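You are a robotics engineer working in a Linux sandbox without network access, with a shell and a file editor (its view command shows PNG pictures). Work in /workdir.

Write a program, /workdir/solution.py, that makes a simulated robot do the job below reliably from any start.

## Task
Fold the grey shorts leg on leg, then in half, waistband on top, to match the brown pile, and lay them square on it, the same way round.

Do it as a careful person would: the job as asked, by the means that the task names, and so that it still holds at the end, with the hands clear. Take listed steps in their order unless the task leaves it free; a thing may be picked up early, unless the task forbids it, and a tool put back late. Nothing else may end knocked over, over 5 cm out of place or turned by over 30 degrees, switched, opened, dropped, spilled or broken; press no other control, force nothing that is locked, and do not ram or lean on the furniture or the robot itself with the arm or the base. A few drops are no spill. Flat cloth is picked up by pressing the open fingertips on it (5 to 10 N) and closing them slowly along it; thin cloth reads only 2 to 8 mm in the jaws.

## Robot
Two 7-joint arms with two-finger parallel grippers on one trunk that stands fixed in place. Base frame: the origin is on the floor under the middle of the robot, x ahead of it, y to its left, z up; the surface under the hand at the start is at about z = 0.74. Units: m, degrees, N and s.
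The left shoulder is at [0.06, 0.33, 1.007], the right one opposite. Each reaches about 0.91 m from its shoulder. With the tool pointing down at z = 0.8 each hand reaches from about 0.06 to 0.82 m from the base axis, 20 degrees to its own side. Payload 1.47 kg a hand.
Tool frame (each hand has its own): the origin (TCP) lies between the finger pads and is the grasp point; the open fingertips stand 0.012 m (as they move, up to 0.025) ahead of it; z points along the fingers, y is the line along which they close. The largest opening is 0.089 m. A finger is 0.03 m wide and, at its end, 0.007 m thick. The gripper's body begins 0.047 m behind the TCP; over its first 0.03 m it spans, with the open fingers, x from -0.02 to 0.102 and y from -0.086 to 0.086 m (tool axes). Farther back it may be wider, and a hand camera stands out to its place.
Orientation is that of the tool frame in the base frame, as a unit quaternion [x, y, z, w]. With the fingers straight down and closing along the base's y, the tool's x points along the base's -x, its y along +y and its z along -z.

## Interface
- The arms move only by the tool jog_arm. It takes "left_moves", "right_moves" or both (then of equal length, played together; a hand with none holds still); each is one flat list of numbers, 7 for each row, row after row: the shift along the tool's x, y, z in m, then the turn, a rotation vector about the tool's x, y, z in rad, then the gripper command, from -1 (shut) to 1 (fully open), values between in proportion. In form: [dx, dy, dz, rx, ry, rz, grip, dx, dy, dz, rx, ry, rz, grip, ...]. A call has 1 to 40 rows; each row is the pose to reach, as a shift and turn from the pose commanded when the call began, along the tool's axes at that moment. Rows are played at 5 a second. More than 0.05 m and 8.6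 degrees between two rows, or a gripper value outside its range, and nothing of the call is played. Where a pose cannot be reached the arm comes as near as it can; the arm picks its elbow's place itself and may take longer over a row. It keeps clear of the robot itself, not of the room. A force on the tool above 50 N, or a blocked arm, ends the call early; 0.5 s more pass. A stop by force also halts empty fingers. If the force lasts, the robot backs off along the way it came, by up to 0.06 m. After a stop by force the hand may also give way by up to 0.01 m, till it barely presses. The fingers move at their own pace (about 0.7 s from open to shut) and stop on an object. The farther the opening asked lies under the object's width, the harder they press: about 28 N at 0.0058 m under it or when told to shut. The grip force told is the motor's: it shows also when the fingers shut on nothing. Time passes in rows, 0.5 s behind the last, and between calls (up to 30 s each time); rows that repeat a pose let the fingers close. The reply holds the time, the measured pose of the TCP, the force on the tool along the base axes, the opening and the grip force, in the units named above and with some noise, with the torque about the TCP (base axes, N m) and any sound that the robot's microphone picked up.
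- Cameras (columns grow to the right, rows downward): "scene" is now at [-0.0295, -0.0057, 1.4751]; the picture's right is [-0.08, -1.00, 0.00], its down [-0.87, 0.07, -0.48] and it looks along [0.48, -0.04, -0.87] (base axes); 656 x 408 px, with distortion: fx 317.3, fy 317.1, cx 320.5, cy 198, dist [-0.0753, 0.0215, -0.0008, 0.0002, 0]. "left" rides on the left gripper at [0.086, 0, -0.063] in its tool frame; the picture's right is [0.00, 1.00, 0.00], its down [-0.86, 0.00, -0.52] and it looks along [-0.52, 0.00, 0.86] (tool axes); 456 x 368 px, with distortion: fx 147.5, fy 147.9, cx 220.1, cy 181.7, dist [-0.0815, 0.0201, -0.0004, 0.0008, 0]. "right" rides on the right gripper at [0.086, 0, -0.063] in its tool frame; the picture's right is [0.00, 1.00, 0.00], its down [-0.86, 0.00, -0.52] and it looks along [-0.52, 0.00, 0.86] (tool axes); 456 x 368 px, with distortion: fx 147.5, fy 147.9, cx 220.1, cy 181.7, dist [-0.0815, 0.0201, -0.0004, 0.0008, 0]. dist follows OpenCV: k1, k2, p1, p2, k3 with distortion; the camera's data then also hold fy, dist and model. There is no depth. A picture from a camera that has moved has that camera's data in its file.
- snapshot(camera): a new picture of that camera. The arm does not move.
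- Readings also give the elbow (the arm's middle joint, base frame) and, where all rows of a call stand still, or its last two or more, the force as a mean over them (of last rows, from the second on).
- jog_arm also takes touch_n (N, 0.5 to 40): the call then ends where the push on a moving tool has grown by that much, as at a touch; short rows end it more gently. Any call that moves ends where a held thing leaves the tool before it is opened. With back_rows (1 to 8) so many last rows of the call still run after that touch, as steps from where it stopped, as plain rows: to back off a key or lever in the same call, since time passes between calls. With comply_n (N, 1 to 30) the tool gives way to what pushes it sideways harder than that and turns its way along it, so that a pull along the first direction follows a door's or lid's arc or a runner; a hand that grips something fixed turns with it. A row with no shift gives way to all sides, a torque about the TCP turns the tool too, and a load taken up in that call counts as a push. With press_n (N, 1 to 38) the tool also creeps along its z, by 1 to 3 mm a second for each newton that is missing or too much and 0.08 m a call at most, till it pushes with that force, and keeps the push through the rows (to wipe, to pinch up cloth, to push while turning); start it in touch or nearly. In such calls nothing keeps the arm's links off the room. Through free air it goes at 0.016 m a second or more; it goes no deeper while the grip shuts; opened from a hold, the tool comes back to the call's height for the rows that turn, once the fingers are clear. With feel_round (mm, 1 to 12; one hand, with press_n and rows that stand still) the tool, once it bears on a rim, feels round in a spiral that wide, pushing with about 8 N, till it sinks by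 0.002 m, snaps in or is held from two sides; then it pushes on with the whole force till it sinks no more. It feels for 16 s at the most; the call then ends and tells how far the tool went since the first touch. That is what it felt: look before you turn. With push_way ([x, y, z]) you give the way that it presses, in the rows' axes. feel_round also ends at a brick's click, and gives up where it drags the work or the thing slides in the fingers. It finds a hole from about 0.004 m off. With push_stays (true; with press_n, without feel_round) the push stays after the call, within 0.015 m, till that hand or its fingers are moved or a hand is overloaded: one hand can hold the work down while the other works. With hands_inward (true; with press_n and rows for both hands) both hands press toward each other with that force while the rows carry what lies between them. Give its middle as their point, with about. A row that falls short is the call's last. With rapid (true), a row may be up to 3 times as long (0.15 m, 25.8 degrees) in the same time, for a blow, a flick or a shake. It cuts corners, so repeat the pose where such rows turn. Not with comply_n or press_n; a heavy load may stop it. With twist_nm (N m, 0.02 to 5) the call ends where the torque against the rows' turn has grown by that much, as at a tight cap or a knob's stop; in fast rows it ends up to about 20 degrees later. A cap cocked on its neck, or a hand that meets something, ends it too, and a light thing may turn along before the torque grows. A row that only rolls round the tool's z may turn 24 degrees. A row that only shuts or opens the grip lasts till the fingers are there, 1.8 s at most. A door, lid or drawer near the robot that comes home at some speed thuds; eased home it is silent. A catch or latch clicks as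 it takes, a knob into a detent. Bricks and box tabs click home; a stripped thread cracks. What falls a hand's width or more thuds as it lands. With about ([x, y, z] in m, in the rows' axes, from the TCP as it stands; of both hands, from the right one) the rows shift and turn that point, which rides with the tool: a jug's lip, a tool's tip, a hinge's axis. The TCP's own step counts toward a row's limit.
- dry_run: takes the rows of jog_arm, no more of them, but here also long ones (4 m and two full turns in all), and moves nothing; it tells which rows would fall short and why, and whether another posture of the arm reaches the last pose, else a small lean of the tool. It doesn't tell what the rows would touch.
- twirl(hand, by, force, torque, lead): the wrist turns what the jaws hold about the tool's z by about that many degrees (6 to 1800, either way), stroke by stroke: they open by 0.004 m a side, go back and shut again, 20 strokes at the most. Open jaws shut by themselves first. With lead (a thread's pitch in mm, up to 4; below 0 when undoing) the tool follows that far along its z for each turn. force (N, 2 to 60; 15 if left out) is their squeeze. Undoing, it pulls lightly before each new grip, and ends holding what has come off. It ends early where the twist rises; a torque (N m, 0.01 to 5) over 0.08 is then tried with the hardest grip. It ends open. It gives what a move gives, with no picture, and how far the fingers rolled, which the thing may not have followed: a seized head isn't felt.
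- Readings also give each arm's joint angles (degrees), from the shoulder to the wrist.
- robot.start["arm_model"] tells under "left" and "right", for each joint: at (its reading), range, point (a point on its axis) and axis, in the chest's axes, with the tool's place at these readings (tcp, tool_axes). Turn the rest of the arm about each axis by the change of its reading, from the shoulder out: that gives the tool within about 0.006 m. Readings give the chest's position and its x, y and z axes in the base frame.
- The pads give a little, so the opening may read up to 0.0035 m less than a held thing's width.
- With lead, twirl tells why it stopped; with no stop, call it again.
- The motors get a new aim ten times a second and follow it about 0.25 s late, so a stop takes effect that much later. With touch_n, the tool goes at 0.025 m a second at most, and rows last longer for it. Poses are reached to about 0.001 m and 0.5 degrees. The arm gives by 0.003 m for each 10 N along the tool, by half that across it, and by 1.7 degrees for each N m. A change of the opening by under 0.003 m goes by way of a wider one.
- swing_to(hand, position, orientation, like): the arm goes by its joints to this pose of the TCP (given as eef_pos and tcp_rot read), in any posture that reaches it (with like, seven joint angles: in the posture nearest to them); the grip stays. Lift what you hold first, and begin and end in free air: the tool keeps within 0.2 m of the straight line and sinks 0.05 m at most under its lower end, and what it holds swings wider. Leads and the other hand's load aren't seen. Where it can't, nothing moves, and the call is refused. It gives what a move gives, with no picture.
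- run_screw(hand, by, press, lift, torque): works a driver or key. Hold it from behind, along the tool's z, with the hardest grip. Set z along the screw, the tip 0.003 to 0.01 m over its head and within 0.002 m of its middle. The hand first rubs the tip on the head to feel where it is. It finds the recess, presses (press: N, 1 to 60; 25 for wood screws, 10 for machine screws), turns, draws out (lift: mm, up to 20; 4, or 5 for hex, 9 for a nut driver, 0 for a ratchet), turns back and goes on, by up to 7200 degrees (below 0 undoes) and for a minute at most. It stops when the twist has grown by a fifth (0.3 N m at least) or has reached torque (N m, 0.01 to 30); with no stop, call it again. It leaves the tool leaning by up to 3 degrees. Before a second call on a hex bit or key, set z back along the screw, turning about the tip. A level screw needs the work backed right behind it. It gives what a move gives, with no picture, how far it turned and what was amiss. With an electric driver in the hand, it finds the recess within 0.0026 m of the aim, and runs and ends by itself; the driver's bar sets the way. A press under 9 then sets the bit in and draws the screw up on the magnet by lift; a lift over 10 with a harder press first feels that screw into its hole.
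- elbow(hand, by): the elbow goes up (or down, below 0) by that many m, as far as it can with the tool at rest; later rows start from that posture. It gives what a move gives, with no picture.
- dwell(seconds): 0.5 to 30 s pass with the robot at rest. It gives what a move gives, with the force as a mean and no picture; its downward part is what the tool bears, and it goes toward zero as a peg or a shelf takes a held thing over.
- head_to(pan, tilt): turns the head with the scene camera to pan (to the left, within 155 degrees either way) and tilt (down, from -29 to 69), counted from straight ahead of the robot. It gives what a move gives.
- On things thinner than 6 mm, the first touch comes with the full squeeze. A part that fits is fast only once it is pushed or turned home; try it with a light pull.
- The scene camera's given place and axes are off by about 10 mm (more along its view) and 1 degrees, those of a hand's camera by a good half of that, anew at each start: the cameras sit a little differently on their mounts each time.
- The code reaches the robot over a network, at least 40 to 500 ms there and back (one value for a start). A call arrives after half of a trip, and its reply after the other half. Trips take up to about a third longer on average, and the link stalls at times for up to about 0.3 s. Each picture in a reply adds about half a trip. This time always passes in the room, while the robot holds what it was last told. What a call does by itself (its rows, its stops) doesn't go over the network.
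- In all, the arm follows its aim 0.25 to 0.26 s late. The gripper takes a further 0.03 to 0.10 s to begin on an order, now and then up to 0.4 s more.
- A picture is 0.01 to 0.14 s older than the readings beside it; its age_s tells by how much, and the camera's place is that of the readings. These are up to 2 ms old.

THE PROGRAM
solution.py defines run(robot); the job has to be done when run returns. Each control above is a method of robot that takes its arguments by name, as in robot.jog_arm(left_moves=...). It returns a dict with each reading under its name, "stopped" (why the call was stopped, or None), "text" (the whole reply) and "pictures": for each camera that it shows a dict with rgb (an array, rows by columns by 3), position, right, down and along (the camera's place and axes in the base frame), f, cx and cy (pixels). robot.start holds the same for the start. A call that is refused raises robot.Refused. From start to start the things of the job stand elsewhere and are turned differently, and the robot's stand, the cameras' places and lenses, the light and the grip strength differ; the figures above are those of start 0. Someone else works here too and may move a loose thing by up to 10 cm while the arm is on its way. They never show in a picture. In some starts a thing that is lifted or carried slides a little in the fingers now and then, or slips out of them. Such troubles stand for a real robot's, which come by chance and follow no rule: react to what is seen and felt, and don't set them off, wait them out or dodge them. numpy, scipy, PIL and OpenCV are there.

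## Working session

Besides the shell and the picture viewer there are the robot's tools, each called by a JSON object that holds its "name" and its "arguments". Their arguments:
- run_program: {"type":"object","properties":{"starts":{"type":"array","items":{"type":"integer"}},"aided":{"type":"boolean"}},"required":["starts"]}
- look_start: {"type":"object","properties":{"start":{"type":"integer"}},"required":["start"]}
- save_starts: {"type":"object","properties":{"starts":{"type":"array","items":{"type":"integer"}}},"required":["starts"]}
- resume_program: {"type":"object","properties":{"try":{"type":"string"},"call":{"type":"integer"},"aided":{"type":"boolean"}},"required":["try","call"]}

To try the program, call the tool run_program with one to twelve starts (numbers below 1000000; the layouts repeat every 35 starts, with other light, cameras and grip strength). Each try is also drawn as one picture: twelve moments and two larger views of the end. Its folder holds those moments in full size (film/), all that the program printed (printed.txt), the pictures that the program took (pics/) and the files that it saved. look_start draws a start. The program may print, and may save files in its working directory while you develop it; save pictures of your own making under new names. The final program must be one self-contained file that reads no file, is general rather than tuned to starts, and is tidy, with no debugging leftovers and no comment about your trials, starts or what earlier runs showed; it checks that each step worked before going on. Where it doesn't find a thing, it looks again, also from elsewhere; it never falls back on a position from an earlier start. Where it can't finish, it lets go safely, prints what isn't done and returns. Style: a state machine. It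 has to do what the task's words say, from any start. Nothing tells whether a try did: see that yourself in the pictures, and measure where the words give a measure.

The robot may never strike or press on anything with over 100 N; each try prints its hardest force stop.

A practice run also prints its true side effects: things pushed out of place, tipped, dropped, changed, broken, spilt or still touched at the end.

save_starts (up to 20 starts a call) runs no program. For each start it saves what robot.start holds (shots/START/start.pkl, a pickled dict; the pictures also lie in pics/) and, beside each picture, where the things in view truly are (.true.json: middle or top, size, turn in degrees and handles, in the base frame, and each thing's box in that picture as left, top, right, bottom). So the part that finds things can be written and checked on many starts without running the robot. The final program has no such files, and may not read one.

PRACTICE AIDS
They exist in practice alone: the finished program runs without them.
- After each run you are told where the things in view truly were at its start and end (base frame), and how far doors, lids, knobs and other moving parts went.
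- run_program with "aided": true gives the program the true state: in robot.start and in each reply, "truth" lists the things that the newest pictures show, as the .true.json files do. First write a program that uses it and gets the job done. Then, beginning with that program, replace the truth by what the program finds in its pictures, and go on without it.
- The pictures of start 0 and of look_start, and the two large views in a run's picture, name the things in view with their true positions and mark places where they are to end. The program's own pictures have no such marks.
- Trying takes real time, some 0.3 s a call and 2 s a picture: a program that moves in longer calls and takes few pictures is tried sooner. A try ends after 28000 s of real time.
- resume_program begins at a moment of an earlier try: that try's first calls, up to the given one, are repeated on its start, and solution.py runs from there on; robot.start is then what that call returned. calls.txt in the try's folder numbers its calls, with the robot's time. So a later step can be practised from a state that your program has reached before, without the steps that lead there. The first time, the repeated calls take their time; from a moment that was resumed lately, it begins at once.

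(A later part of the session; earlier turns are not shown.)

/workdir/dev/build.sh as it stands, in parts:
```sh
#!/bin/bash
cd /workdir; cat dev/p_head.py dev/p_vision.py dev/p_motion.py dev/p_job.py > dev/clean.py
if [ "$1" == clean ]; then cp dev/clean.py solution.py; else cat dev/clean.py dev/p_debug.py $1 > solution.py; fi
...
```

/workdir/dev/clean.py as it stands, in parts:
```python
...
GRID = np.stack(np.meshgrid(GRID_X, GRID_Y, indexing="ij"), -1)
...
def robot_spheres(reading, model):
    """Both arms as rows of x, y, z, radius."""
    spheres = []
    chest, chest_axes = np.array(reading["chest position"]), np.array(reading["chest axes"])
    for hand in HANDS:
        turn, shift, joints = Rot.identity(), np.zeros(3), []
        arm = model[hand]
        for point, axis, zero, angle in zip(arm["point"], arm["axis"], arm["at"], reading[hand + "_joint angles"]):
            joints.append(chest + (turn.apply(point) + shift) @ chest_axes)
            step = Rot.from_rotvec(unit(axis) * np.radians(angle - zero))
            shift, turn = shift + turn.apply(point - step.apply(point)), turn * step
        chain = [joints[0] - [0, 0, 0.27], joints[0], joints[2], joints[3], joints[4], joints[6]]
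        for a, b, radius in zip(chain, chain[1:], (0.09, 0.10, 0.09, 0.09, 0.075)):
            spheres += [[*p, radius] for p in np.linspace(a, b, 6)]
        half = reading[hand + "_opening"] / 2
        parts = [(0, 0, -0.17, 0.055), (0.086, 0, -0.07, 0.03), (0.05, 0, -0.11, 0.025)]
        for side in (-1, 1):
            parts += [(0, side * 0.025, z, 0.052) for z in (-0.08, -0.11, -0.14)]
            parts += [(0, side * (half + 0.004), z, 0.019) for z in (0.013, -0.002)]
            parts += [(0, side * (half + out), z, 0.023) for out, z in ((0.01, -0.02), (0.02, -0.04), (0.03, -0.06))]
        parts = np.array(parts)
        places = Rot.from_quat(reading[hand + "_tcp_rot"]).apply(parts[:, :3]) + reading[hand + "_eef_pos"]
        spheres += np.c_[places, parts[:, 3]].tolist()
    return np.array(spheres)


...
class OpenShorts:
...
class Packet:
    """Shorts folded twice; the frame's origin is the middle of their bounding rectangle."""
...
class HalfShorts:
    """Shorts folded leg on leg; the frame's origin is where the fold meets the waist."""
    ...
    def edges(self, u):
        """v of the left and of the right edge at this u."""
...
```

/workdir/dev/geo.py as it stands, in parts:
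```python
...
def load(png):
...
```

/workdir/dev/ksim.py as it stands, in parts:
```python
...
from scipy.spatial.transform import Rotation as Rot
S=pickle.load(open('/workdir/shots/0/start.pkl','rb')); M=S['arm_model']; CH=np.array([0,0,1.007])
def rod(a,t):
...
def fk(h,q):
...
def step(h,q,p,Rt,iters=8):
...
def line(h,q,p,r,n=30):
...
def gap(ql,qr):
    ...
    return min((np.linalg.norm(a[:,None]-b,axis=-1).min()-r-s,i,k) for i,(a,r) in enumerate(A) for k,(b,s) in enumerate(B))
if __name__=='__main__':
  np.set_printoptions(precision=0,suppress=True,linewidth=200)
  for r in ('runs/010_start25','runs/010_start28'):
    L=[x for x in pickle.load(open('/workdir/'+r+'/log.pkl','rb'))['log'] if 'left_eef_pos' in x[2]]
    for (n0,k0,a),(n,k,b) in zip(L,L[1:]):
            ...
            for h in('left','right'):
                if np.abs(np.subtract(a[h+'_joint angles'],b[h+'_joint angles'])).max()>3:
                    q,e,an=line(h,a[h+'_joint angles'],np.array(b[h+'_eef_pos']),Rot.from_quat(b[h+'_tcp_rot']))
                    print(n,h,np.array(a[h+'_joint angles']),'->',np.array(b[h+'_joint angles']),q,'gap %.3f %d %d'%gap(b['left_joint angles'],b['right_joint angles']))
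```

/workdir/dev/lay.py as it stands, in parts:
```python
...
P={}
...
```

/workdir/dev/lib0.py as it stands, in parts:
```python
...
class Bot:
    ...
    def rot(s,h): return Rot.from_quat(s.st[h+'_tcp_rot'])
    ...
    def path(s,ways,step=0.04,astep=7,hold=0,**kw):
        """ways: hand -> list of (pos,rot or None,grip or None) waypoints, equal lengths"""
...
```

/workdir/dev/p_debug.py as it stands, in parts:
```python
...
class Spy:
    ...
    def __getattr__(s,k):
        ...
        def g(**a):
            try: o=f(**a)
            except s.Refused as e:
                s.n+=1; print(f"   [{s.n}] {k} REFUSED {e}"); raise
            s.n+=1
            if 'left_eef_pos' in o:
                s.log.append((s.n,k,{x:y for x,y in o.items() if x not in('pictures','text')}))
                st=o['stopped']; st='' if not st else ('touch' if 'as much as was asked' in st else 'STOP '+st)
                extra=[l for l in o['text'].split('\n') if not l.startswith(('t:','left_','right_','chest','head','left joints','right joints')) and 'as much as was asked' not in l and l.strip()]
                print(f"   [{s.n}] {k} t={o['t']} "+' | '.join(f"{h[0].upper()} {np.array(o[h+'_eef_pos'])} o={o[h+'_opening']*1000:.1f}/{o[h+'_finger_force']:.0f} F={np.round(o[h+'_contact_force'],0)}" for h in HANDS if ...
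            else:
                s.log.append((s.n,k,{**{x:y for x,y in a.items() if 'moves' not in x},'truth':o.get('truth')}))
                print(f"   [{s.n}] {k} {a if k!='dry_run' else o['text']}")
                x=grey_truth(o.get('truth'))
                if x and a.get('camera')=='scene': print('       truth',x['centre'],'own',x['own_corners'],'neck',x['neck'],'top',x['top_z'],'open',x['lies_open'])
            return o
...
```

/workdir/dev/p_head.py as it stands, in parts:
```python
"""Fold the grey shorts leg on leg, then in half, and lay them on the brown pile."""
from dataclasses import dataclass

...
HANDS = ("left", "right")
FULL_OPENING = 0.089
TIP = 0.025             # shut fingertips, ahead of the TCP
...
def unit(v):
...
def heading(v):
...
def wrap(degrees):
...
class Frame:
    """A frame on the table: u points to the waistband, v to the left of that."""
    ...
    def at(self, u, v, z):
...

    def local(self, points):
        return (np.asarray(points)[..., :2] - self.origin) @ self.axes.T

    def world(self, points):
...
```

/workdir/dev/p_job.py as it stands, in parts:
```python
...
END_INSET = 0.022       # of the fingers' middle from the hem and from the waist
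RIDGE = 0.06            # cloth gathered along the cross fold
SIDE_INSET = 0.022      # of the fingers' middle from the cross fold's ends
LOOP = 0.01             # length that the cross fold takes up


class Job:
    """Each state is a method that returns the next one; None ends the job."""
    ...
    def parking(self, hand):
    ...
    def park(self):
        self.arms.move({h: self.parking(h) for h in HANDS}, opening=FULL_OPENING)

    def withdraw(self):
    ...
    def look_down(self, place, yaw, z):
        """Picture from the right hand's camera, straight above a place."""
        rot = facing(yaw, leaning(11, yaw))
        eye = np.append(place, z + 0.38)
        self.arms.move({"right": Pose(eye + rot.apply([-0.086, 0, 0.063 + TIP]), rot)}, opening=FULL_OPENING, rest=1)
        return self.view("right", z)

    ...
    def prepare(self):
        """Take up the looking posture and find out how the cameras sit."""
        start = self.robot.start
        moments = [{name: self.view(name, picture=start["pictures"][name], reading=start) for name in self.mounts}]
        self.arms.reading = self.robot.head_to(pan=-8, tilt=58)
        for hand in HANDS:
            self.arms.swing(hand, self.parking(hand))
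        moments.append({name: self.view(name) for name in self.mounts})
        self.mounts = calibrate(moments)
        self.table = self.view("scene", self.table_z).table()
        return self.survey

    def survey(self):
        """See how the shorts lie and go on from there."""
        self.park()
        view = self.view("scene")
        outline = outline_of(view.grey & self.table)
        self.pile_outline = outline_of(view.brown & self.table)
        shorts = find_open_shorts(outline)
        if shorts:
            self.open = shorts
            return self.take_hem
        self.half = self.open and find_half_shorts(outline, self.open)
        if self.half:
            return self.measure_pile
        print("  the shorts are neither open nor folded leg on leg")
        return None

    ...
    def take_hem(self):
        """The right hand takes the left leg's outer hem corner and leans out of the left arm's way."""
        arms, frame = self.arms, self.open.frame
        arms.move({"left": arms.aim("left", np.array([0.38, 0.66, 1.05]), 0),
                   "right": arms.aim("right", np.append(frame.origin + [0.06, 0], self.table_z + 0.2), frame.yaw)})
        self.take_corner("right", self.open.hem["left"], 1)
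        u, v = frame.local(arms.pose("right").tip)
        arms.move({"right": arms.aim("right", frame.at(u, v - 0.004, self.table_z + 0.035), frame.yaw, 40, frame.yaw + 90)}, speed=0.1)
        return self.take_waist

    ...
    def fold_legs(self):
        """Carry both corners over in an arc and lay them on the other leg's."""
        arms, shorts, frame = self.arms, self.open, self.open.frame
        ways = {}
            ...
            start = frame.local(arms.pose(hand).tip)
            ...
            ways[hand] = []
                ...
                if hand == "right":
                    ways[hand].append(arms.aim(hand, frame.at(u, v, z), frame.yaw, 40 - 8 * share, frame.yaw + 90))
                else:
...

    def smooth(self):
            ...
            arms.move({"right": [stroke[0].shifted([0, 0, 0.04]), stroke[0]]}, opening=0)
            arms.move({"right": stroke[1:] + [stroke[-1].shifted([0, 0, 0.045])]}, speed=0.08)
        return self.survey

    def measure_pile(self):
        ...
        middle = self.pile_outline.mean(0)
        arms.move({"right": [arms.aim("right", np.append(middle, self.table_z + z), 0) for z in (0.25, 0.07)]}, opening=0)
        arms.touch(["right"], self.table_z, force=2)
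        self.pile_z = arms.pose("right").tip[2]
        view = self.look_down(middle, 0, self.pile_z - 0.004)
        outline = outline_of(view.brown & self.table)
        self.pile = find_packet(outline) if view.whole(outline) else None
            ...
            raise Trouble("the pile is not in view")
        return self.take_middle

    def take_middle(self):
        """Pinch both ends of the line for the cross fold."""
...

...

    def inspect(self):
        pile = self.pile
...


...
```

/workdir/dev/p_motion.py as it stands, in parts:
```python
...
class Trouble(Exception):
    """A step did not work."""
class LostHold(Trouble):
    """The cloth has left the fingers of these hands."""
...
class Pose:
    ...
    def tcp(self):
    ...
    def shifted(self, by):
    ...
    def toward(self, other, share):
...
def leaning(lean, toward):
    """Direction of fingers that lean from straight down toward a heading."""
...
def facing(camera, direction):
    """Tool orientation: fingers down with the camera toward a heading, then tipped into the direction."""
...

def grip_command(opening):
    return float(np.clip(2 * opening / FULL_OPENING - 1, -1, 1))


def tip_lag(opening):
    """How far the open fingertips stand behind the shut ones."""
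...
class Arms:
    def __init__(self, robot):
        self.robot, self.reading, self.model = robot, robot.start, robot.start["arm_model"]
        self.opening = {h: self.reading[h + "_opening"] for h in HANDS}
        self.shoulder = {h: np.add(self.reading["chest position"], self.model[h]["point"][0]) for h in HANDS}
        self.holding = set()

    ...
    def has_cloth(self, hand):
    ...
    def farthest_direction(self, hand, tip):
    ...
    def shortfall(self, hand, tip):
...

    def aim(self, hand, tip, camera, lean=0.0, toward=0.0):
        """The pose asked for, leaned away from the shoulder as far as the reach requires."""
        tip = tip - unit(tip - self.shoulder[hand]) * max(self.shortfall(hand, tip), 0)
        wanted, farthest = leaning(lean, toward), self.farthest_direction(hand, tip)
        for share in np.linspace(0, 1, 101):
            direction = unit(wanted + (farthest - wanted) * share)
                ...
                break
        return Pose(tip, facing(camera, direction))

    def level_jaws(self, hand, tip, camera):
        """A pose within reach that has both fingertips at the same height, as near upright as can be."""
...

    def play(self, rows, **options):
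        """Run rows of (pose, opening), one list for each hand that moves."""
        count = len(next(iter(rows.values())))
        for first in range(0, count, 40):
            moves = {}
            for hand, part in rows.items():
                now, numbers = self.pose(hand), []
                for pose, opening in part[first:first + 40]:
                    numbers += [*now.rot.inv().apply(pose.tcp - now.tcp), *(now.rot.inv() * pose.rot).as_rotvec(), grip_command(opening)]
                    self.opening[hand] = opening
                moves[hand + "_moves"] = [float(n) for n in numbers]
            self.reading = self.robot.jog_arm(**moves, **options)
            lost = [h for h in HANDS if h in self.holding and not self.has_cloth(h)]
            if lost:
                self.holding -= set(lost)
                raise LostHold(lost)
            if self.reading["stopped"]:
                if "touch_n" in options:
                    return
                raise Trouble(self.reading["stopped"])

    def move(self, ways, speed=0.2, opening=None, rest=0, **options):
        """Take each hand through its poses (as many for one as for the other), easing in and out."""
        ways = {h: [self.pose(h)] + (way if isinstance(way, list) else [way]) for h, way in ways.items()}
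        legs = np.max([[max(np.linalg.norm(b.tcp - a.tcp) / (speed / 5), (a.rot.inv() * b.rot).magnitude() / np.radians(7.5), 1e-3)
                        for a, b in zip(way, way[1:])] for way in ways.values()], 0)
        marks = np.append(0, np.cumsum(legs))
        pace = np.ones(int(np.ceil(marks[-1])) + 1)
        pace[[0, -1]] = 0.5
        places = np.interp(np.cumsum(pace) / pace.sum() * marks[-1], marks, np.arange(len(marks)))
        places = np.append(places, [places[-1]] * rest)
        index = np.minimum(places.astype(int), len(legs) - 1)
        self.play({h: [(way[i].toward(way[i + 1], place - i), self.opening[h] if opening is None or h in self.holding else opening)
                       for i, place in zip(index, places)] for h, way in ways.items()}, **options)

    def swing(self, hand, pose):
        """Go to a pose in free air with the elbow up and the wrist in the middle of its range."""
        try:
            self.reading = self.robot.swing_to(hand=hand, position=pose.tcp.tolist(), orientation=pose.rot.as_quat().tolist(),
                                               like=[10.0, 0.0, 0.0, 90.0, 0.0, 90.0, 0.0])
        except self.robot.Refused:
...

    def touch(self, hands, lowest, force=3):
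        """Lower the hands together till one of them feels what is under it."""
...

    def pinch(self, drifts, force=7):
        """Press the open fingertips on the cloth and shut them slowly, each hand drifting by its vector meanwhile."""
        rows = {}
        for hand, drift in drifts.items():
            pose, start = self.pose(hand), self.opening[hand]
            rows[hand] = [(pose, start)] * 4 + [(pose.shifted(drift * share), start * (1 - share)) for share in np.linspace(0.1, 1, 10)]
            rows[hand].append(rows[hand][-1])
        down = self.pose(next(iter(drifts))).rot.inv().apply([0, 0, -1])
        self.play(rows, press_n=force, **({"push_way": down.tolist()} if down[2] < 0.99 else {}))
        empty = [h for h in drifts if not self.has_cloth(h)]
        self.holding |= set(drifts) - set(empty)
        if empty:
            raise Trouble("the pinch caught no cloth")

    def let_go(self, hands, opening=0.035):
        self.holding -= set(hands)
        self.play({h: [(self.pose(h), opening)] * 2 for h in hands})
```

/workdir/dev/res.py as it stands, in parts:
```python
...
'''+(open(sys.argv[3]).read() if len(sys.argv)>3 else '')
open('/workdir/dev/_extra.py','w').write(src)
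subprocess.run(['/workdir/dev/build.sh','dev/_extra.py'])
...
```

View /workdir/runs/010_start28/film.png

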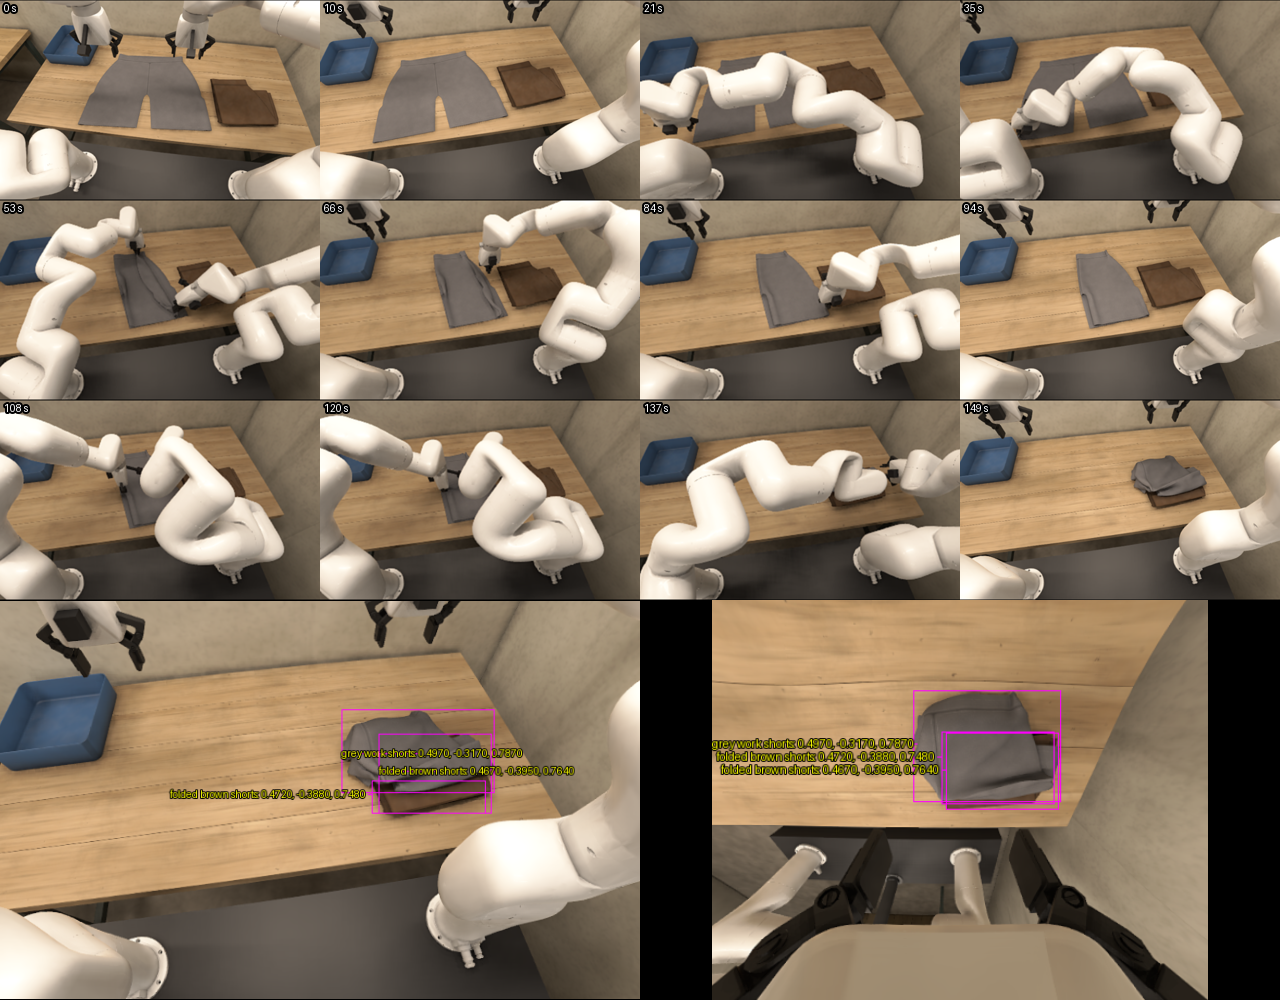

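```bash
cd /workdir; python3 - <<'E'
import re
m=open('dev/p_motion.py').read()
m=m.replace('''def grip_command(opening):''','''def astride(ridge, direction):
    """Tool orientation with the fingers in this direction and the jaws across a ridge; the camera is toward the ridge's heading."""
    across = unit(np.cross(direction, leaning(90, ridge)))
    return Rot.from_matrix(np.c_[np.cross(across, direction), across, direction])


def grip_command(opening):''')
m=m.replace('''    def aim(self, hand, tip, camera, lean=0.0, toward=0.0):
        """The pose asked for, leaned away from the shoulder as far as the reach requires."""
        tip = tip - unit(tip - self.shoulder[hand]) * max(self.shortfall(hand, tip), 0)
        wanted, farthest = leaning(lean, toward), self.farthest_direction(hand, tip)
''','''    def aim(self, hand, tip, camera, wanted=(0, 0, -1), orient=facing):
        """The pose asked for, leaned away from the shoulder as far as the reach requires."""
        tip = tip - unit(tip - self.shoulder[hand]) * max(self.shortfall(hand, tip), 0)
        wanted, farthest = np.asarray(wanted), self.farthest_direction(hand, tip)
''').replace("return Pose(tip, facing(camera, direction))\n\n    def level","return Pose(tip, orient(camera, direction))\n\n    def level")
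a=m.index('    def play('); b=m.index('    def touch(')
m=m[:a]+'''    def play(self, rows, **options):
        """Run rows of (pose, opening), one list for each hand that moves."""
        first, count = 0, len(next(iter(rows.values())))
        while first < count:
            moves = {}
            for hand, part in rows.items():
                now, numbers = self.pose(hand), []
                for pose, opening in part[first:first + 40]:
                    numbers += [*now.rot.inv().apply(pose.tcp - now.tcp), *(now.rot.inv() * pose.rot).as_rotvec(), grip_command(opening)]
                    self.opening[hand] = opening
                moves[hand + "_moves"] = [float(n) for n in numbers]
            self.reading = self.robot.jog_arm(**moves, **options)
            lost = [h for h in HANDS if h in self.holding and not self.has_cloth(h)]
            if lost:
                self.holding -= set(lost)
                raise LostHold(lost)
            if self.reading["stopped"]:
                if "touch_n" in options:
                    return
                raise Trouble(self.reading["stopped"])
            short = re.search(r"out of reach.*?row (\\d+)", self.reading["text"])
            first += int(short[1]) if short else 40
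            if short and any(np.linalg.norm(self.pose(h).tip - part[first - 1][0].tip) > 0.02 for h, part in rows.items()):
                raise Trouble("an arm fell short of its way")

    def move(self, ways, speed=0.2, opening=None, ease=1, rest=0, **options):
        """Take each hand through its poses (as many for one as for the other), easing in and out over some rows."""
        ways = {h: [self.pose(h)] + (way if isinstance(way, list) else [way]) for h, way in ways.items()}
        legs = np.max([[max(np.linalg.norm(b.tcp - a.tcp) / (speed / 5), (a.rot.inv() * b.rot).magnitude() / np.radians(7.5), 1e-3)
                        for a, b in zip(way, way[1:])] for way in ways.values()], 0)
        marks = np.append(0, np.cumsum(legs))
        pace = np.convolve(np.ones(int(np.ceil(marks[-1]))), np.ones(ease + 1))
        places = np.interp(np.cumsum(pace) / pace.sum() * marks[-1], marks, np.arange(len(marks)))
        places = np.append(places, [places[-1]] * rest)
        index = np.minimum(places.astype(int), len(legs) - 1)
        self.play({h: [(way[i].toward(way[i + 1], place - i), self.opening[h] if opening is None or h in self.holding else opening)
                       for i, place in zip(index, places)] for h, way in ways.items()}, **options)

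    def swing(self, hand, pose, like=(10, 0, 0, 90, 0, 90, 0)):
        """Go to a pose in free air, with the arm in the posture nearest to these joint angles."""
        try:
            self.reading = self.robot.swing_to(hand=hand, position=pose.tcp.tolist(), orientation=pose.rot.as_quat().tolist(),
                                               like=[float(angle) for angle in like])
        except self.robot.Refused:
            self.move({hand: pose})

'''+m[b:]
a=m.index('    def pinch('); b=m.index('    def let_go(')
m=m[:a]+'''    def pinch(self, drifts, force=7):
        """Press the open fingertips on the cloth and shut them slowly, each hand drifting by its vector meanwhile.

        The last step is a large one, because the gripper ignores small changes and would not squeeze."""
        rows = {}
        for hand, drift in drifts.items():
            pose, start = self.pose(hand), self.opening[hand]
            openings = [start] * 3 + list(np.arange(start, 0.013, -0.006)) + [0] * 4
            rows[hand] = [(pose.shifted(drift * (1 - opening / start)), opening) for opening in openings]
        down = self.pose(next(iter(drifts))).rot.inv().apply([0, 0, -1])
        self.play(rows, press_n=force, **({"push_way": down.tolist()} if down[2] < 0.99 else {}))
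        empty = [h for h in drifts if not self.has_cloth(h)]
        self.holding |= set(drifts) - set(empty)
        if empty:
            raise Trouble("the pinch caught no cloth")

'''+m[b:]
open('dev/p_motion.py','w').write(m)
h=open('dev/p_head.py').read().replace("from dataclasses","import re\nfrom dataclasses")
open('dev/p_head.py','w').write(h)
E
grep -n "push_way" -r dev/lib0.py dev/e*.py | head
```

```text
(no output)
```

```bash
cd /workdir; python3 - <<'E'
m=open('dev/p_motion.py').read()
m=m.replace('''        down = self.pose(next(iter(drifts))).rot.inv().apply([0, 0, -1])
        self.play(rows, press_n=force, **({"push_way": down.tolist()} if down[2] < 0.99 else {}))
''','''        self.play(rows, press_n=force)
''')
open('dev/p_motion.py','w').write(m)
j=open('dev/p_job.py').read()
j=j.replace("frame.yaw, 40, frame.yaw + 90)","frame.yaw, leaning(40, frame.yaw + 90))").replace("frame.yaw, 40 - 8 * share, frame.yaw + 90)","frame.yaw, leaning(40 - 8 * share, frame.yaw + 90))")
j=j.replace('''RIDGE = 0.06            # cloth gathered along the cross fold
SIDE_INSET = 0.022      # of the fingers' middle from the cross fold's ends
LOOP = 0.01             # length that the cross fold takes up
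''','''RIDGE = 0.085           # cloth gathered along the cross fold
SIDE_INSET = 0.028      # of the fingers' middle from the cross fold's ends
LOOP = 0.01             # length that the cross fold takes up
ROLL = {"left": 35, "right": 0}     # lean of the fingers along the cross fold, for the left arm's reach
POSTURE = {"left": (40, 25, 0, 110, 0, 45, -50), "right": (-20, 10, 30, 135, 0, 40, 100)}
''')
a=j.index('    def take_middle('); b=j.index('    def inspect(')
j=j[:a]+'''    def holding_pose(self, hand, frame, u, v, z, pitch=0.0):
        """A hand astride the cross fold. The middle of what it grips stays at v, however far it has to lean."""
        roll, pitch = np.radians([ROLL[hand], pitch])
        wanted = frame.way(np.cos(roll) * np.sin(pitch), -np.sin(roll), -np.cos(roll) * np.cos(pitch))
        pose, aside = None, 0.0
        for _ in range(3):
            pose = self.arms.aim(hand, frame.at(u, v - aside, z), frame.yaw - 90, wanted, astride)
            aside = TIP * (pose.rot.apply([0, 0, 1]) - wanted) @ frame.way(0, -1, 0)
        return pose

    def take_middle(self):
        """Pinch both ends of the line for the cross fold."""
        arms, half, frame = self.arms, self.half, self.half.frame
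        self.top_length = (half.length / 2 + self.pile.length) / 2
        u = -self.top_length - LOOP
        left, right = half.edges(u)
        lower = self.open.outline[np.abs(frame.local(self.open.outline)[:, 0] - u) < 0.012]
        right = max(right, frame.local(lower)[:, 1].min())
        places = {"left": left - SIDE_INSET, "right": right + SIDE_INSET}
        for hand in ("right", "left"):
            arms.swing(hand, self.holding_pose(hand, frame, u, places[hand], self.table_z + 0.16), POSTURE[hand])
        arms.move({h: self.holding_pose(h, frame, u, places[h], self.table_z + 0.03 + 0.015 * np.sin(np.radians(ROLL[h])))
                   for h in HANDS}, opening=RIDGE)
        view = self.view("scene")
        if view.changed(view.grey & self.table, half.outline):
            raise Trouble("the shorts have been moved")
        for hand in HANDS:
            arms.touch([hand], self.table_z - 0.02)
        arms.pinch({h: np.zeros(3) for h in HANDS})
        local = frame.local(half.outline)
        middle = (local[:, 1].max() + local[:, 1].min()) / 2
        self.grips = {h: frame.local(arms.pose(h).tip)[1] - middle for h in HANDS}
        self.drop = self.top_length + LOOP - RIDGE / 2
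        return self.lift

    def lift(self):
        """Raise the fold line, so that waist and legs hang together."""
        arms = self.arms
        z = self.pile_z + self.drop + 0.05
        arms.move({h: Pose(np.append(arms.pose(h).tip[:2], z), arms.pose(h).rot) for h in HANDS}, speed=0.12, ease=2)
        view = self.view("scene"), self.view("right")
        return self.carry

    def drape(self):
        """Where the fold line goes, in the pile's frame: from where the waistband touches down to where the fold lies."""
        frame = self.pile.frame
        start = np.array([self.top_length / 2 - 0.015, 0.0, self.pile_z + self.drop + 0.01])
        end = np.array([-self.top_length / 2 + RIDGE / 2 - 0.012, 0.0, self.pile_z + 0.022])
        for _ in range(60):
            if self.arms.shortfall("left", frame.at(*(start + [0, self.grips["left"] - 0.008, 0]))) <= 0:
                break
            start += [-0.001, 0.001, 0]
            end += [-0.0006, 0, 0]
        return start, end

    def carry(self):
        arms, goal = self.arms, self.pile.frame
        u, v, z = self.drape()[0] + [0, 0, 0.04]
        tips = {h: self.half.frame.local(arms.pose(h).tip) for h in HANDS}
        here = self.half.frame.world(np.mean([tips[h] - [0, self.grips[h]] for h in HANDS], 0))
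        frames = [Frame(here + (goal.world([u, v]) - here) * share, self.half.frame.yaw + wrap(goal.yaw - self.half.frame.yaw) * share)
                  for share in np.linspace(0.1, 1, 10)]
        arms.move({h: [self.holding_pose(h, frame, 0, self.grips[h], z) for frame in frames] for h in HANDS}, speed=0.15, ease=4, rest=3)
        view = self.view("scene", self.pile_z - 0.004), self.view("right", self.pile_z - 0.004)
        return self.lay

    def lay(self):
        """Set the waistband down at the pile's far edge and draw the fold down to its near edge."""
        arms, frame = self.arms, self.pile.frame
        start, end = self.drape()
        ways = {h: [] for h in HANDS}
        for share in np.linspace(0, 1, 11):
            u, v, z = start + (end - start) * share
            for hand in HANDS:
                ways[hand].append(self.holding_pose(hand, frame, u, self.grips[hand] + v, z, 30 * share))
        arms.move(ways, speed=0.1, ease=2)
        view = self.view("right")
        arms.let_go(HANDS, 0.03)
        view = self.view("right")
        arms.move({h: [arms.pose(h).shifted(frame.way(*by)) for by in ((-0.035, 0, 0.012), (-0.035, 0, 0.06))] for h in HANDS}, speed=0.08)
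        arms.move({"left": arms.pose("left").shifted([0.1, 0.25, 0.12]), "right": arms.pose("right").shifted([0.08, 0, 0.14])})
        arms.swing("left", self.parking("left"))
        return self.inspect

'''+j[b:]
j=j.replace('''        self.arms.move({"right": Pose(eye + rot.apply([-0.086, 0, 0.063 + TIP]), rot)}, opening=FULL_OPENING, rest=1)
''','''        pose = Pose(eye + rot.apply([-0.086, 0, 0.063 + TIP]), rot)
        self.arms.swing("right", pose)
        self.arms.move({"right": pose}, opening=FULL_OPENING, rest=1)
''')
j=j.replace('''        self.arms.move({h: self.parking(h) for h in HANDS}, opening=FULL_OPENING)
''','''        for hand in HANDS:
            if np.linalg.norm(self.arms.pose(hand).tip - self.parking(hand).tip) > 0.02:
                self.arms.swing(hand, self.parking(hand))
''')
j=j.replace('''        arms.move({"right": [arms.aim("right", np.append(middle, self.table_z + z), 0) for z in (0.25, 0.07)]}, opening=0)
        arms.touch(["right"], self.table_z, force=2)
        self.pile_z = arms.pose("right").tip[2]
''','''        arms.move({"right": [arms.aim("right", np.append(middle, self.table_z + z), 0) for z in (0.25, 0.07)]}, opening=0)
        arms.touch(["right"], self.table_z, force=2)
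        self.pile_z = arms.pose("right").tip[2] + 0.003
        arms.move({"right": arms.pose("right").shifted([0, 0, 0.1])})
''')
j=j.replace('''            arms.move({"right": stroke[1:] + [stroke[-1].shifted([0, 0, 0.045])]}, speed=0.08)
''','''            arms.move({"right": stroke[1:] + [stroke[-1].shifted([0, 0, 0.045])]}, speed=0.08)
        arms.move({"right": arms.pose("right").shifted([-0.03, 0, 0.08])})
''')
open('dev/p_job.py','w').write(j)
h=open('dev/p_head.py').read()
h=h.replace('''    def local(self''','''    def way(self, u, v, z):
        return np.append(np.array([u, v]) @ self.axes, z)

    def local(self''')
open('dev/p_head.py','w').write(h)
E
cat > dev/t_kin.py <<'E'
import sys; sys.path.insert(0,'/workdir/dev')
import ksim, pickle
from lay import P
exec(''.join(open(f'/workdir/dev/p_{n}.py').read() for n in('head','vision','motion','job')))
np.set_printoptions(precision=0,suppress=True,linewidth=200)
class Fake:
    class Refused(Exception): pass
    def __init__(s):
        s.q={'left':np.array([15,-2,-8,97,0,86,8.]),'right':np.array([15,-2,-8,97,0,86,8.])}; s.o={h:0.089 for h in HANDS}; s.rec=[]; s.state=''
        s.start={**s.read(),'arm_model':ksim.M}
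    def read(s,stopped=None):
        r={'stopped':stopped,'text':'','chest position':ksim.CH,'chest axes':np.eye(3)}
        for h in HANDS:
            p,R,_,_=ksim.fk(h,s.q[h]); r.update({h+'_eef_pos':p,h+'_tcp_rot':Rot.from_matrix(R).as_quat(),h+'_opening':max(s.o[h],0.008),h+'_joint angles':s.q[h].copy(),h+'_finger_force':25})
        return r
    def jog_arm(s,touch_n=None,press_n=None,**m):
        base={h:ksim.fk(h,s.q[h])[:2] for h in HANDS}; n=len(next(iter(m.values())))//7
        for i in range(n):
            err={h:0 for h in HANDS}; stop=False
            for h in HANDS:
                if h+'_moves' in m:
                    r=np.array(m[h+'_moves'][7*i:7*i+7]); p,R=base[h]; pp,RR=ksim.fk(h,s.q[h])[:2]
                    T=p+R@r[:3]; Rt=R@Rot.from_rotvec(r[3:6]).as_matrix()
                    s.q[h],e,a=ksim.step(h,s.q[h],T,Rt,12); err[h]=e*1000; s.o[h]=(r[6]+1)/2*0.089
                    stop|=bool(touch_n and (T+Rt[:,2]*(0.025-tip_lag(s.o[h])))[2]<0.747+(0.025 if s.state=='measure_pile' else 0))
            s.rec.append((s.state,s.q['left'].copy(),s.q['right'].copy(),err['left'],err['right'],ksim.gap(s.q['left'],s.q['right']) if i%2==0 else (9,0,0)))
            if stop: return s.read('touch')
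        return s.read()
    def swing_to(s,hand,position,orientation,like):
        q,e,a=ksim.line(hand,np.array(like,float),np.array(position),Rot.from_quat(orientation),10)
        for _ in range(30):
            q,e,a=ksim.step(hand,q+0.3*(np.array(like)-q),np.array(position),Rot.from_quat(orientation).as_matrix())
        s.q[hand]=q; return s.read()
    def head_to(s,**a): return s.read()
class V:
    grey=brown=True; seen=np.ones(GRID.shape[:2],bool)
    def changed(s,*a,**k): return False
D=dict(pickle.load(open('/workdir/runs/010_start25/log.pkl','rb'))['states'])['lift']['job']
def trial(c,yaw,g,first):
    f=Fake(); job=Job(f); d=g-[0.503,0.02]; job.view=lambda *a,**k: V(); job.table=True
    o=D['open'][2]; F=lambda x: Frame(x[2]['origin']+d,x[2]['yaw'])
    job.open=OpenShorts(F(o['frame']),o['outline']+d,{h:o['hem'][h]+d for h in HANDS},{h:o['waist'][h]+d for h in HANDS},o['crotch']+d)
    h=D['half'][2]; job.half=HalfShorts(F(h['frame']),h['outline']+d,h['length'])
    job.pile=Packet(Frame(c,yaw),None,0.276,0.306); job.pile_z=0.772
    st=getattr(job,first)
    while st.__name__ not in('inspect','survey'):
        f.state=st.__name__; st=st()
    return f,job
def report(f):
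    out=[]
    for s in dict.fromkeys(r[0] for r in f.rec):
        R=[r for r in f.rec if r[0]==s]; ql=np.array([r[1] for r in R]); qr=np.array([r[2] for r in R])
        mg=lambda q:(lambda m:f'{m.min():.0f}(j{m.argmin()%7+1})')(np.minimum(q-ksim.LO,ksim.HI-q))
        g=min(r[5] for r in R)
        out.append(f'{s[:6]}: L{mg(ql)} R{mg(qr)} e{max(r[3] for r in R):.0f}/{max(r[4] for r in R):.0f} g{g[0]*1000:.0f}:{g[1]}{g[2]}')
    return ' | '.join(out)
if __name__=='__main__':
    if sys.argv[1]=='2':
        for i in (18,32,5,25,4,30,24,34,16,33,28):
            f,job=trial(*P[i],'take_middle'); k=[r for r in f.rec if r[0]=='lay']
            print(i,report(f),(job.drape()[0][:2]*1000),k[len(k)//2+2][2])
    else:
        for g in ([.503,-.08],[.503,-.03],[.503,.02],[.553,.07],[.503,.12],[.553,-.08],[.45,.02],[.6,.02],[.503,.2]):
            try: f,job=trial(*P[4][:2],np.array(g),'take_hem'); print(g,report(f))
            except Trouble as t: print(g,t)
E
time python3 dev/t_kin.py 2; time python3 dev/t_kin.py 1
```

```text
18 take_m: L60(j7) R44(j4) e0/0 g129:75 | lift: L60(j4) R44(j4) e0/0 g129:75 | carry: L44(j4) R55(j4) e0/0 g115:73 | lay: L40(j2) R55(j4) e0/0 g40:30 [113.   0.] [-77.  20.  23. 125.  40.  33. -15.]
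32 take_m: L52(j7) R46(j4) e0/0 g129:75 | lift: L54(j7) R46(j4) e0/0 g129:75 | carry: L49(j4) R55(j4) e0/0 g128:73 | lay: L48(j2) R50(j4) e0/0 g52:30 [113.   0.] [-77.  19.  32. 129.  40.  27. -10.]
5 take_m: L52(j7) R46(j4) e0/0 g129:75 | lift: L54(j7) R46(j4) e0/0 g129:75 | carry: L45(j4) R57(j4) e0/0 g129:75 | lay: L45(j4) R28(j4) e0/0 g118:73 [96. 17.] [-55.   3.  15. 147.  74.  17. -15.]
25 take_m: L52(j7) R46(j4) e0/0 g129:75 | lift: L54(j7) R46(j4) e0/0 g129:75 | carry: L45(j4) R72(j4) e0/0 g129:75 | lay: L45(j4) R10(j4) e0/0 g118:73 [92. 21.] [-21.  -9. -18. 160.  87.   8. -17.]
4 take_m: L52(j7) R46(j4) e0/0 g129:75 | lift: L54(j7) R46(j4) e0/0 g129:75 | carry: L45(j4) R61(j4) e0/0 g129:75 | lay: L46(j4) R24(j4) e0/0 g118:73 [113.   0.] [-49.  -0.   9. 151.  76.  17. -17.]
30 take_m: L52(j7) R46(j4) e0/0 g129:75 | lift: L54(j7) R46(j4) e0/0 g129:75 | carry: L53(j4) R72(j4) e0/0 g127:73 | lay: L53(j4) R43(j4) e0/0 g-11:40 [113.   0.] [-64.   9.   9. 137.  51.  36. -26.]
24 take_m: L53(j7) R55(j7) e0/0 g129:75 | lift: L54(j7) R55(j7) e0/0 g129:75 | carry: L47(j4) R66(j4) e0/0 g129:75 | lay: L47(j4) R13(j4) e0/0 g118:73 [113.   0.] [-25.  -4.   1. 155.  96.   6. -17.]
34 take_m: L47(j7) R49(j4) e0/0 g129:75 | lift: L48(j7) R49(j4) e0/0 g129:75 | carry: L55(j4) R71(j7) e0/0 g129:75 | lay: L18(j1) R34(j4) e0/0 g35:40 [113.   0.] [-56.   4.  11. 145.  59.  30. -24.]
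16 take_m: L52(j7) R46(j4) e0/0 g129:75 | lift: L54(j7) R46(j4) e0/0 g129:75 | carry: L52(j4) R71(j4) e0/0 g129:75 | lay: L0(j1) R12(j4) e189/0 g44:40 [113.   0.] [-29. -15. -28. 165.  59.  19. -18.]
33 take_m: L47(j7) R49(j4) e0/0 g129:75 | lift: L48(j7) R49(j4) e0/0 g129:75 | carry: L55(j4) R71(j7) e0/0 g129:75 | lay: L0(j1) R18(j4) e266/0 g28:40 [113.   0.] [-35.  -9. -14. 159.  63.  26. -24.]
28 take_m: L42(j7) R46(j7) e0/0 g129:75 | lift: L44(j7) R47(j7) e0/0 g129:75 | carry: L57(j4) R63(j7) e0/0 g129:75 | lay: L0(j1) R10(j4) e2/0 g115:70 [113.   0.] [-20. -12.  -8. 163.  77.  15. -18.]
[0.503, -0.08] take_h: L71(j4) R42(j4) e0/0 g132:04 | take_w: L49(j4) R42(j4) e0/0 g136:34 | fold_l: L44(j2) R24(j4) e0/0 g109:35 | smooth: L84(j4) R13(j4) e0/0 g401:53
[0.503, -0.03] take_h: L71(j4) R49(j4) e0/0 g111:05 | take_w: L58(j4) R51(j4) e0/0 g133:34 | fold_l: L48(j2) R20(j4) e0/0 g87:25 | smooth: L84(j4) R13(j4) e0/0 g355:53
[0.503, 0.02] take_h: L71(j4) R56(j4) e0/0 g100:04 | take_w: L63(j2) R62(j4) e0/0 g130:34 | fold_l: L50(j2) R16(j4) e0/0 g70:25 | smooth: L84(j4) R13(j4) e0/0 g314:53
[0.553, 0.07] take_h: L71(j4) R43(j4) e0/0 g83:03 | take_w: L42(j4) R67(j2) e0/0 g57:24 | fold_l: L48(j2) R22(j4) e0/0 g24:24 | smooth: L84(j4) R22(j4) e0/0 g301:53
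[0.503, 0.12] take_h: L71(j4) R45(j4) e0/0 g6:03 | take_w: L65(j2) R64(j2) e0/0 g110:14 | fold_l: L53(j4) R13(j4) e0/0 g28:24 | smooth: L84(j4) R16(j4) e0/0 g246:53
[0.553, -0.08] take_h: L71(j4) R47(j4) e0/0 g177:05 | take_w: L41(j4) R47(j4) e0/0 g91:34 | fold_l: L32(j2) R31(j4) e0/0 g88:35 | smooth: L84(j4) R20(j4) e0/0 g409:53
[0.45, 0.02] take_h: L71(j4) R50(j4) e0/0 g47:05 | take_w: L74(j2) R58(j4) e0/0 g86:05 | fold_l: L53(j4) R8(j4) e0/0 g88:05 | smooth: L84(j4) R4(j4) e0/0 g306:53
[0.6, 0.02] take_h: L71(j4) R45(j4) e0/0 g178:03 | take_w: L42(j4) R69(j2) e0/0 g49:34 | fold_l: L37(j2) R31(j4) e0/0 g34:35 | smooth: L84(j4) R23(j1) e0/0 g307:53
[0.503, 0.2] take_h: L71(j4) R41(j2) e0/0 g14:03 | take_w: L55(j4) R50(j2) e0/0 g82:13 | fold_l: L54(j4) R21(j4) e0/0 g-8:24 | smooth: L84(j4) R23(j4) e0/0 g182:53
real	0m13.118s
user	0m12.983s
sys	0m0.116s

real	0m8.162s
user	0m8.028s
sys	0m0.308s
```

```bash
cd /workdir; cat > dev/t_k2.py <<'E'
exec(open('/workdir/dev/t_kin.py').read().split("if __name__")[0])
for i in (30,16,28):
    f,job=trial(*P[i],'take_middle')
    print(i)
    for r in [r for r in f.rec if r[0]=='lay'][::2]: print('  ',r[1],r[2],'%.0f'%r[3],'%.3f %d %d'%ksim.gap(r[1],r[2]),ksim.fk('left',r[1])[0]*100)
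E
python3 dev/t_k2.py
```

```text
30
   [ 54.  48.   3.  50.  10.  40. -24.] [-37.  23.  15.  71.  -6.  86.  49.] 0 0.128 7 3 [ 51. -36. 106.]
   [ 54.  50.   3.  50.  10.  40. -24.] [-37.  23.  15.  77.  -6.  81.  49.] 0 0.133 7 3 [ 51. -36. 103.]
   [ 57.  51.   0.  52.   7.  41. -20.] [-42.  16.  15.  92.  -1.  70.  45.] 0 0.132 7 5 [ 49. -37. 100.]
   [ 62.  50.  -3.  58.   4.  37. -16.] [-45.  11.  14. 103.   3.  61.  39.] 0 0.129 7 4 [ 46. -38.  97.]
   [ 67.  49.  -7.  64.   1.  31. -12.] [-48.   7.  13. 113.   9.  53.  32.] 0 0.126 7 4 [ 43. -39.  95.]
   [ 73.  50. -11.  68.  -3.  26.  -6.] [-51.   5.  13. 121.  16.  47.  23.] 0 0.123 7 4 [ 41. -39.  92.]
   [ 79.  52. -17.  70.  -7.  23.   0.] [-54.   4.  12. 127.  24.  41.  13.] 0 0.117 3 0 [ 38. -40.  89.]
   [ 85.  55. -22.  71. -10.  21.   6.] [-57.   5.  11. 132.  33.  38.   0.] 0 0.085 3 0 [ 35. -41.  87.]
   [ 91.  59. -28.  70. -12.  21.  12.] [-60.   6.  10. 135.  42.  36. -13.] 0 0.056 3 0 [ 33. -42.  84.]
   [ 95.  63. -32.  68. -13.  22.  17.] [-63.   9.   9. 137.  50.  36. -24.] 0 0.029 3 0 [ 31. -43.  82.]
   [ 96.  64. -32.  68. -13.  22.  18.] [-64.   9.   9. 137.  51.  36. -26.] 0 0.024 3 0 [ 30. -43.  81.]
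   [ 96.  64. -32.  67. -13.  23.  18.] [-64.   9.   8. 137.  51.  37. -26.] 0 0.018 3 0 [ 30. -43.  81.]
   [ 99.  64. -33.  66. -13.  26.  20.] [-66.   6.   6. 138.  49.  40. -27.] 0 -0.007 3 0 [ 27. -44.  82.]
   [ 99.  61. -32.  66. -13.  28.  18.] [-67.   3.   6. 138.  45.  43. -24.] 0 -0.010 3 0 [ 27. -44.  85.]
   [ 99.  59. -32.  66. -13.  29.  17.] [-67.  -0.   5. 137.  43.  46. -21.] 0 -0.011 4 0 [ 27. -44.  87.]
   [102.  49. -35.  83. -16.  22.  17.] [-66.  -2.   6. 135.  41.  49. -16.] 0 0.021 4 0 [ 29. -39.  89.]
   [106.  37. -41. 100. -21.  16.  16.] [-65.  -4.   7. 131.  39.  52. -10.] 0 0.066 4 0 [ 31. -33.  92.]
   [111.  26. -48. 112. -26.  13.  15.] [-65.  -5.   8. 126.  37.  56.  -5.] 0 0.120 4 1 [ 34. -27.  95.]
   [118.  14. -59. 122. -36.  13.  15.] [-64.  -5.   9. 121.  35.  59.   0.] 0 0.176 4 1 [ 36. -20.  98.]
16
   [ 50.  50.   8.  49.  18.  40. -57.] [-40.   7.   8.  92.  -1.  81.  63.] 0 0.148 7 5 [ 51. -37. 106.]
   [ 50.  52.   8.  49.  19.  40. -57.] [-40.   7.   8.  98.  -1.  75.  63.] 0 0.145 7 5 [ 51. -37. 102.]
   [ 52.  52.   7.  50.  18.  45. -52.] [-42.   1.   7. 111.   2.  65.  59.] 0 0.135 7 5 [ 48. -37. 100.]
   [ 54.  49.   5.  58.  17.  42. -49.] [-43.  -5.   6. 123.   6.  56.  54.] 0 0.129 7 5 [ 46. -36.  97.]
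   [ 57.  44.   4.  72.  16.  31. -50.] [-44. -10.   4. 133.  10.  48.  48.] 0 0.129 7 5 [ 43. -36.  95.]
   [ 61.  41.   3.  82.  15.  21. -48.] [-44. -14.   1. 143.  15.  40.  41.] 0 0.129 7 4 [ 40. -36.  92.]
   [ 66.  40.  -1.  89.  13.  12. -45.] [-43. -16.  -3. 151.  21.  33.  31.] 0 0.126 7 4 [ 38. -36.  89.]
   [ 73.  41.  -6.  95.  11.   4. -41.] [-41. -18.  -8. 158.  30.  27.  19.] 0 0.121 7 4 [ 35. -36.  87.]
   [ 82.  43. -13.  99.  11.  -3. -37.] [-36. -17. -17. 163.  43.  22.   3.] 0 0.105 4 0 [ 32. -35.  84.]
   [ 91.  46. -20. 101.  12.  -8. -34.] [-30. -16. -26. 165.  56.  19. -14.] 0 0.080 4 0 [ 30. -35.  82.]
   [ 92.  47. -21. 102.  13.  -9. -34.] [-29. -15. -28. 165.  59.  19. -18.] 0 0.075 4 0 [ 29. -35.  81.]
   [ 94.  47. -22. 102.  13.  -9. -33.] [-31. -17. -27. 166.  56.  20. -17.] 0 0.070 4 0 [ 29. -35.  81.]
   [100.  45. -26. 105.  15.  -8. -32.] [-40. -23. -26. 169.  45.  23. -12.] 0 0.046 4 0 [ 26. -35.  82.]
   [102.  42. -28. 106.  15.  -5. -32.] [-48. -29. -21. 169.  35.  29.  -3.] 0 0.045 4 0 [ 26. -35.  85.]
   [103.  40. -30. 106.  15.  -3. -32.] [-51. -33. -18. 168.  31.  34.   2.] 0 0.044 4 0 [ 26. -35.  87.]
   [102.  30. -30. 117.  13.  -6. -36.] [-52. -36. -14. 166.  30.  38.   7.] 0 0.074 7 0 [ 28. -30.  89.]
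   [101.  18. -33. 128.  10.  -7. -40.] [-52. -38. -11. 162.  28.  42.  14.] 0 0.108 7 0 [ 30. -24.  92.]
   [112.   6. -48. 138.   6.  -6. -45.] [-52. -38.  -7. 157.  27.  46.  19.] 0 0.158 7 0 [ 33. -18.  95.]
   [ 175.   18. -114.  138.   73.   10. -104.] [-52. -38.  -5. 151.  27.  50.  24.] 13 0.223 3 1 [ 36. -10.  99.]
28
   [ 42.  41.   2.  55.  25.  59. -50.] [-31.  15.  19.  83.  -5.  83.  72.] 0 0.129 7 5 [ 56. -24. 106.]
   [ 42.  40.   2.  61.  26.  54. -52.] [-32.  15.  19.  89.  -5.  77.  72.] 0 0.129 7 5 [ 56. -24. 103.]
   [ 45.  34.   2.  76.  26.  42. -54.] [-35.   7.  19. 104.  -1.  66.  68.] 0 0.129 7 5 [ 54. -24. 100.]
   [ 48.  31.   2.  87.  25.  32. -55.] [-37.  -0.  18. 117.   4.  56.  63.] 0 0.129 7 5 [ 51. -24.  97.]
   [ 52.  29.   1.  96.  24.  22. -54.] [-38.  -6.  17. 129.   9.  47.  57.] 0 0.129 7 5 [ 48. -25.  95.]
   [ 57.  28.  -0. 103.  22.  12. -52.] [-38. -10.  15. 139.  16.  39.  50.] 0 0.129 7 5 [ 45. -25.  92.]
   [ 63.  29.  -4. 109.  20.   4. -49.] [-36. -13.  12. 148.  24.  31.  40.] 0 0.129 7 4 [ 43. -25.  89.]
   [ 73.  31. -10. 113.  18.  -4. -45.] [-33. -14.   7. 155.  36.  23.  27.] 0 0.124 7 4 [ 40. -26.  87.]
   [ 83.  35. -18. 116.  20. -10. -41.] [-26. -14.   0. 161.  53.  17.   8.] 0 0.118 7 3 [ 37. -26.  84.]
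   [ 91.  39. -23. 117.  23. -15. -40.] [-21. -12.  -7. 163.  73.  15. -14.] 0 0.120 7 3 [ 35. -26.  82.]
   [ 93.  40. -24. 117.  24. -16. -40.] [-20. -12.  -8. 163.  77.  15. -18.] 0 0.121 7 4 [ 34. -26.  81.]
   [ 95.  40. -25. 117.  25. -15. -39.] [-21. -14.  -8. 164.  75.  16. -17.] 0 0.121 7 4 [ 34. -26.  81.]
   [102.  39. -30. 119.  28. -14. -39.] [-26. -21.  -9. 169.  64.  18. -10.] 0 0.116 7 0 [ 31. -26.  82.]
   [107.  36. -35. 119.  29. -10. -40.] [-33. -29.  -5. 171.  51.  24.   2.] 0 0.115 7 0 [ 31. -26.  85.]
   [110.  34. -39. 120.  30.  -7. -40.] [-38. -34.  -2. 170.  45.  29.   8.] 0 0.115 7 0 [ 31. -26.  87.]
   [110.  25. -41. 128.  28.  -9. -44.] [-39. -35.   1. 167.  41.  33.  13.] 0 0.144 7 0 [ 33. -22.  89.]
   [117.  13. -52. 138.  26. -10. -51.] [-41. -36.   3. 162.  38.  38.  19.] 0 0.191 7 0 [ 35. -16.  92.]
   [ 170.    7. -109.  143.   42.   -7.  -74.] [-42. -36.   5. 156.  36.  42.  24.] 0 0.248 7 0 [38. -9. 95.]
   [ 175.   22. -123.  143.   75.   12. -106.] [-42. -34.   7. 149.  33.  46.  29.] 0 0.297 3 1 [40. -3. 98.]
```

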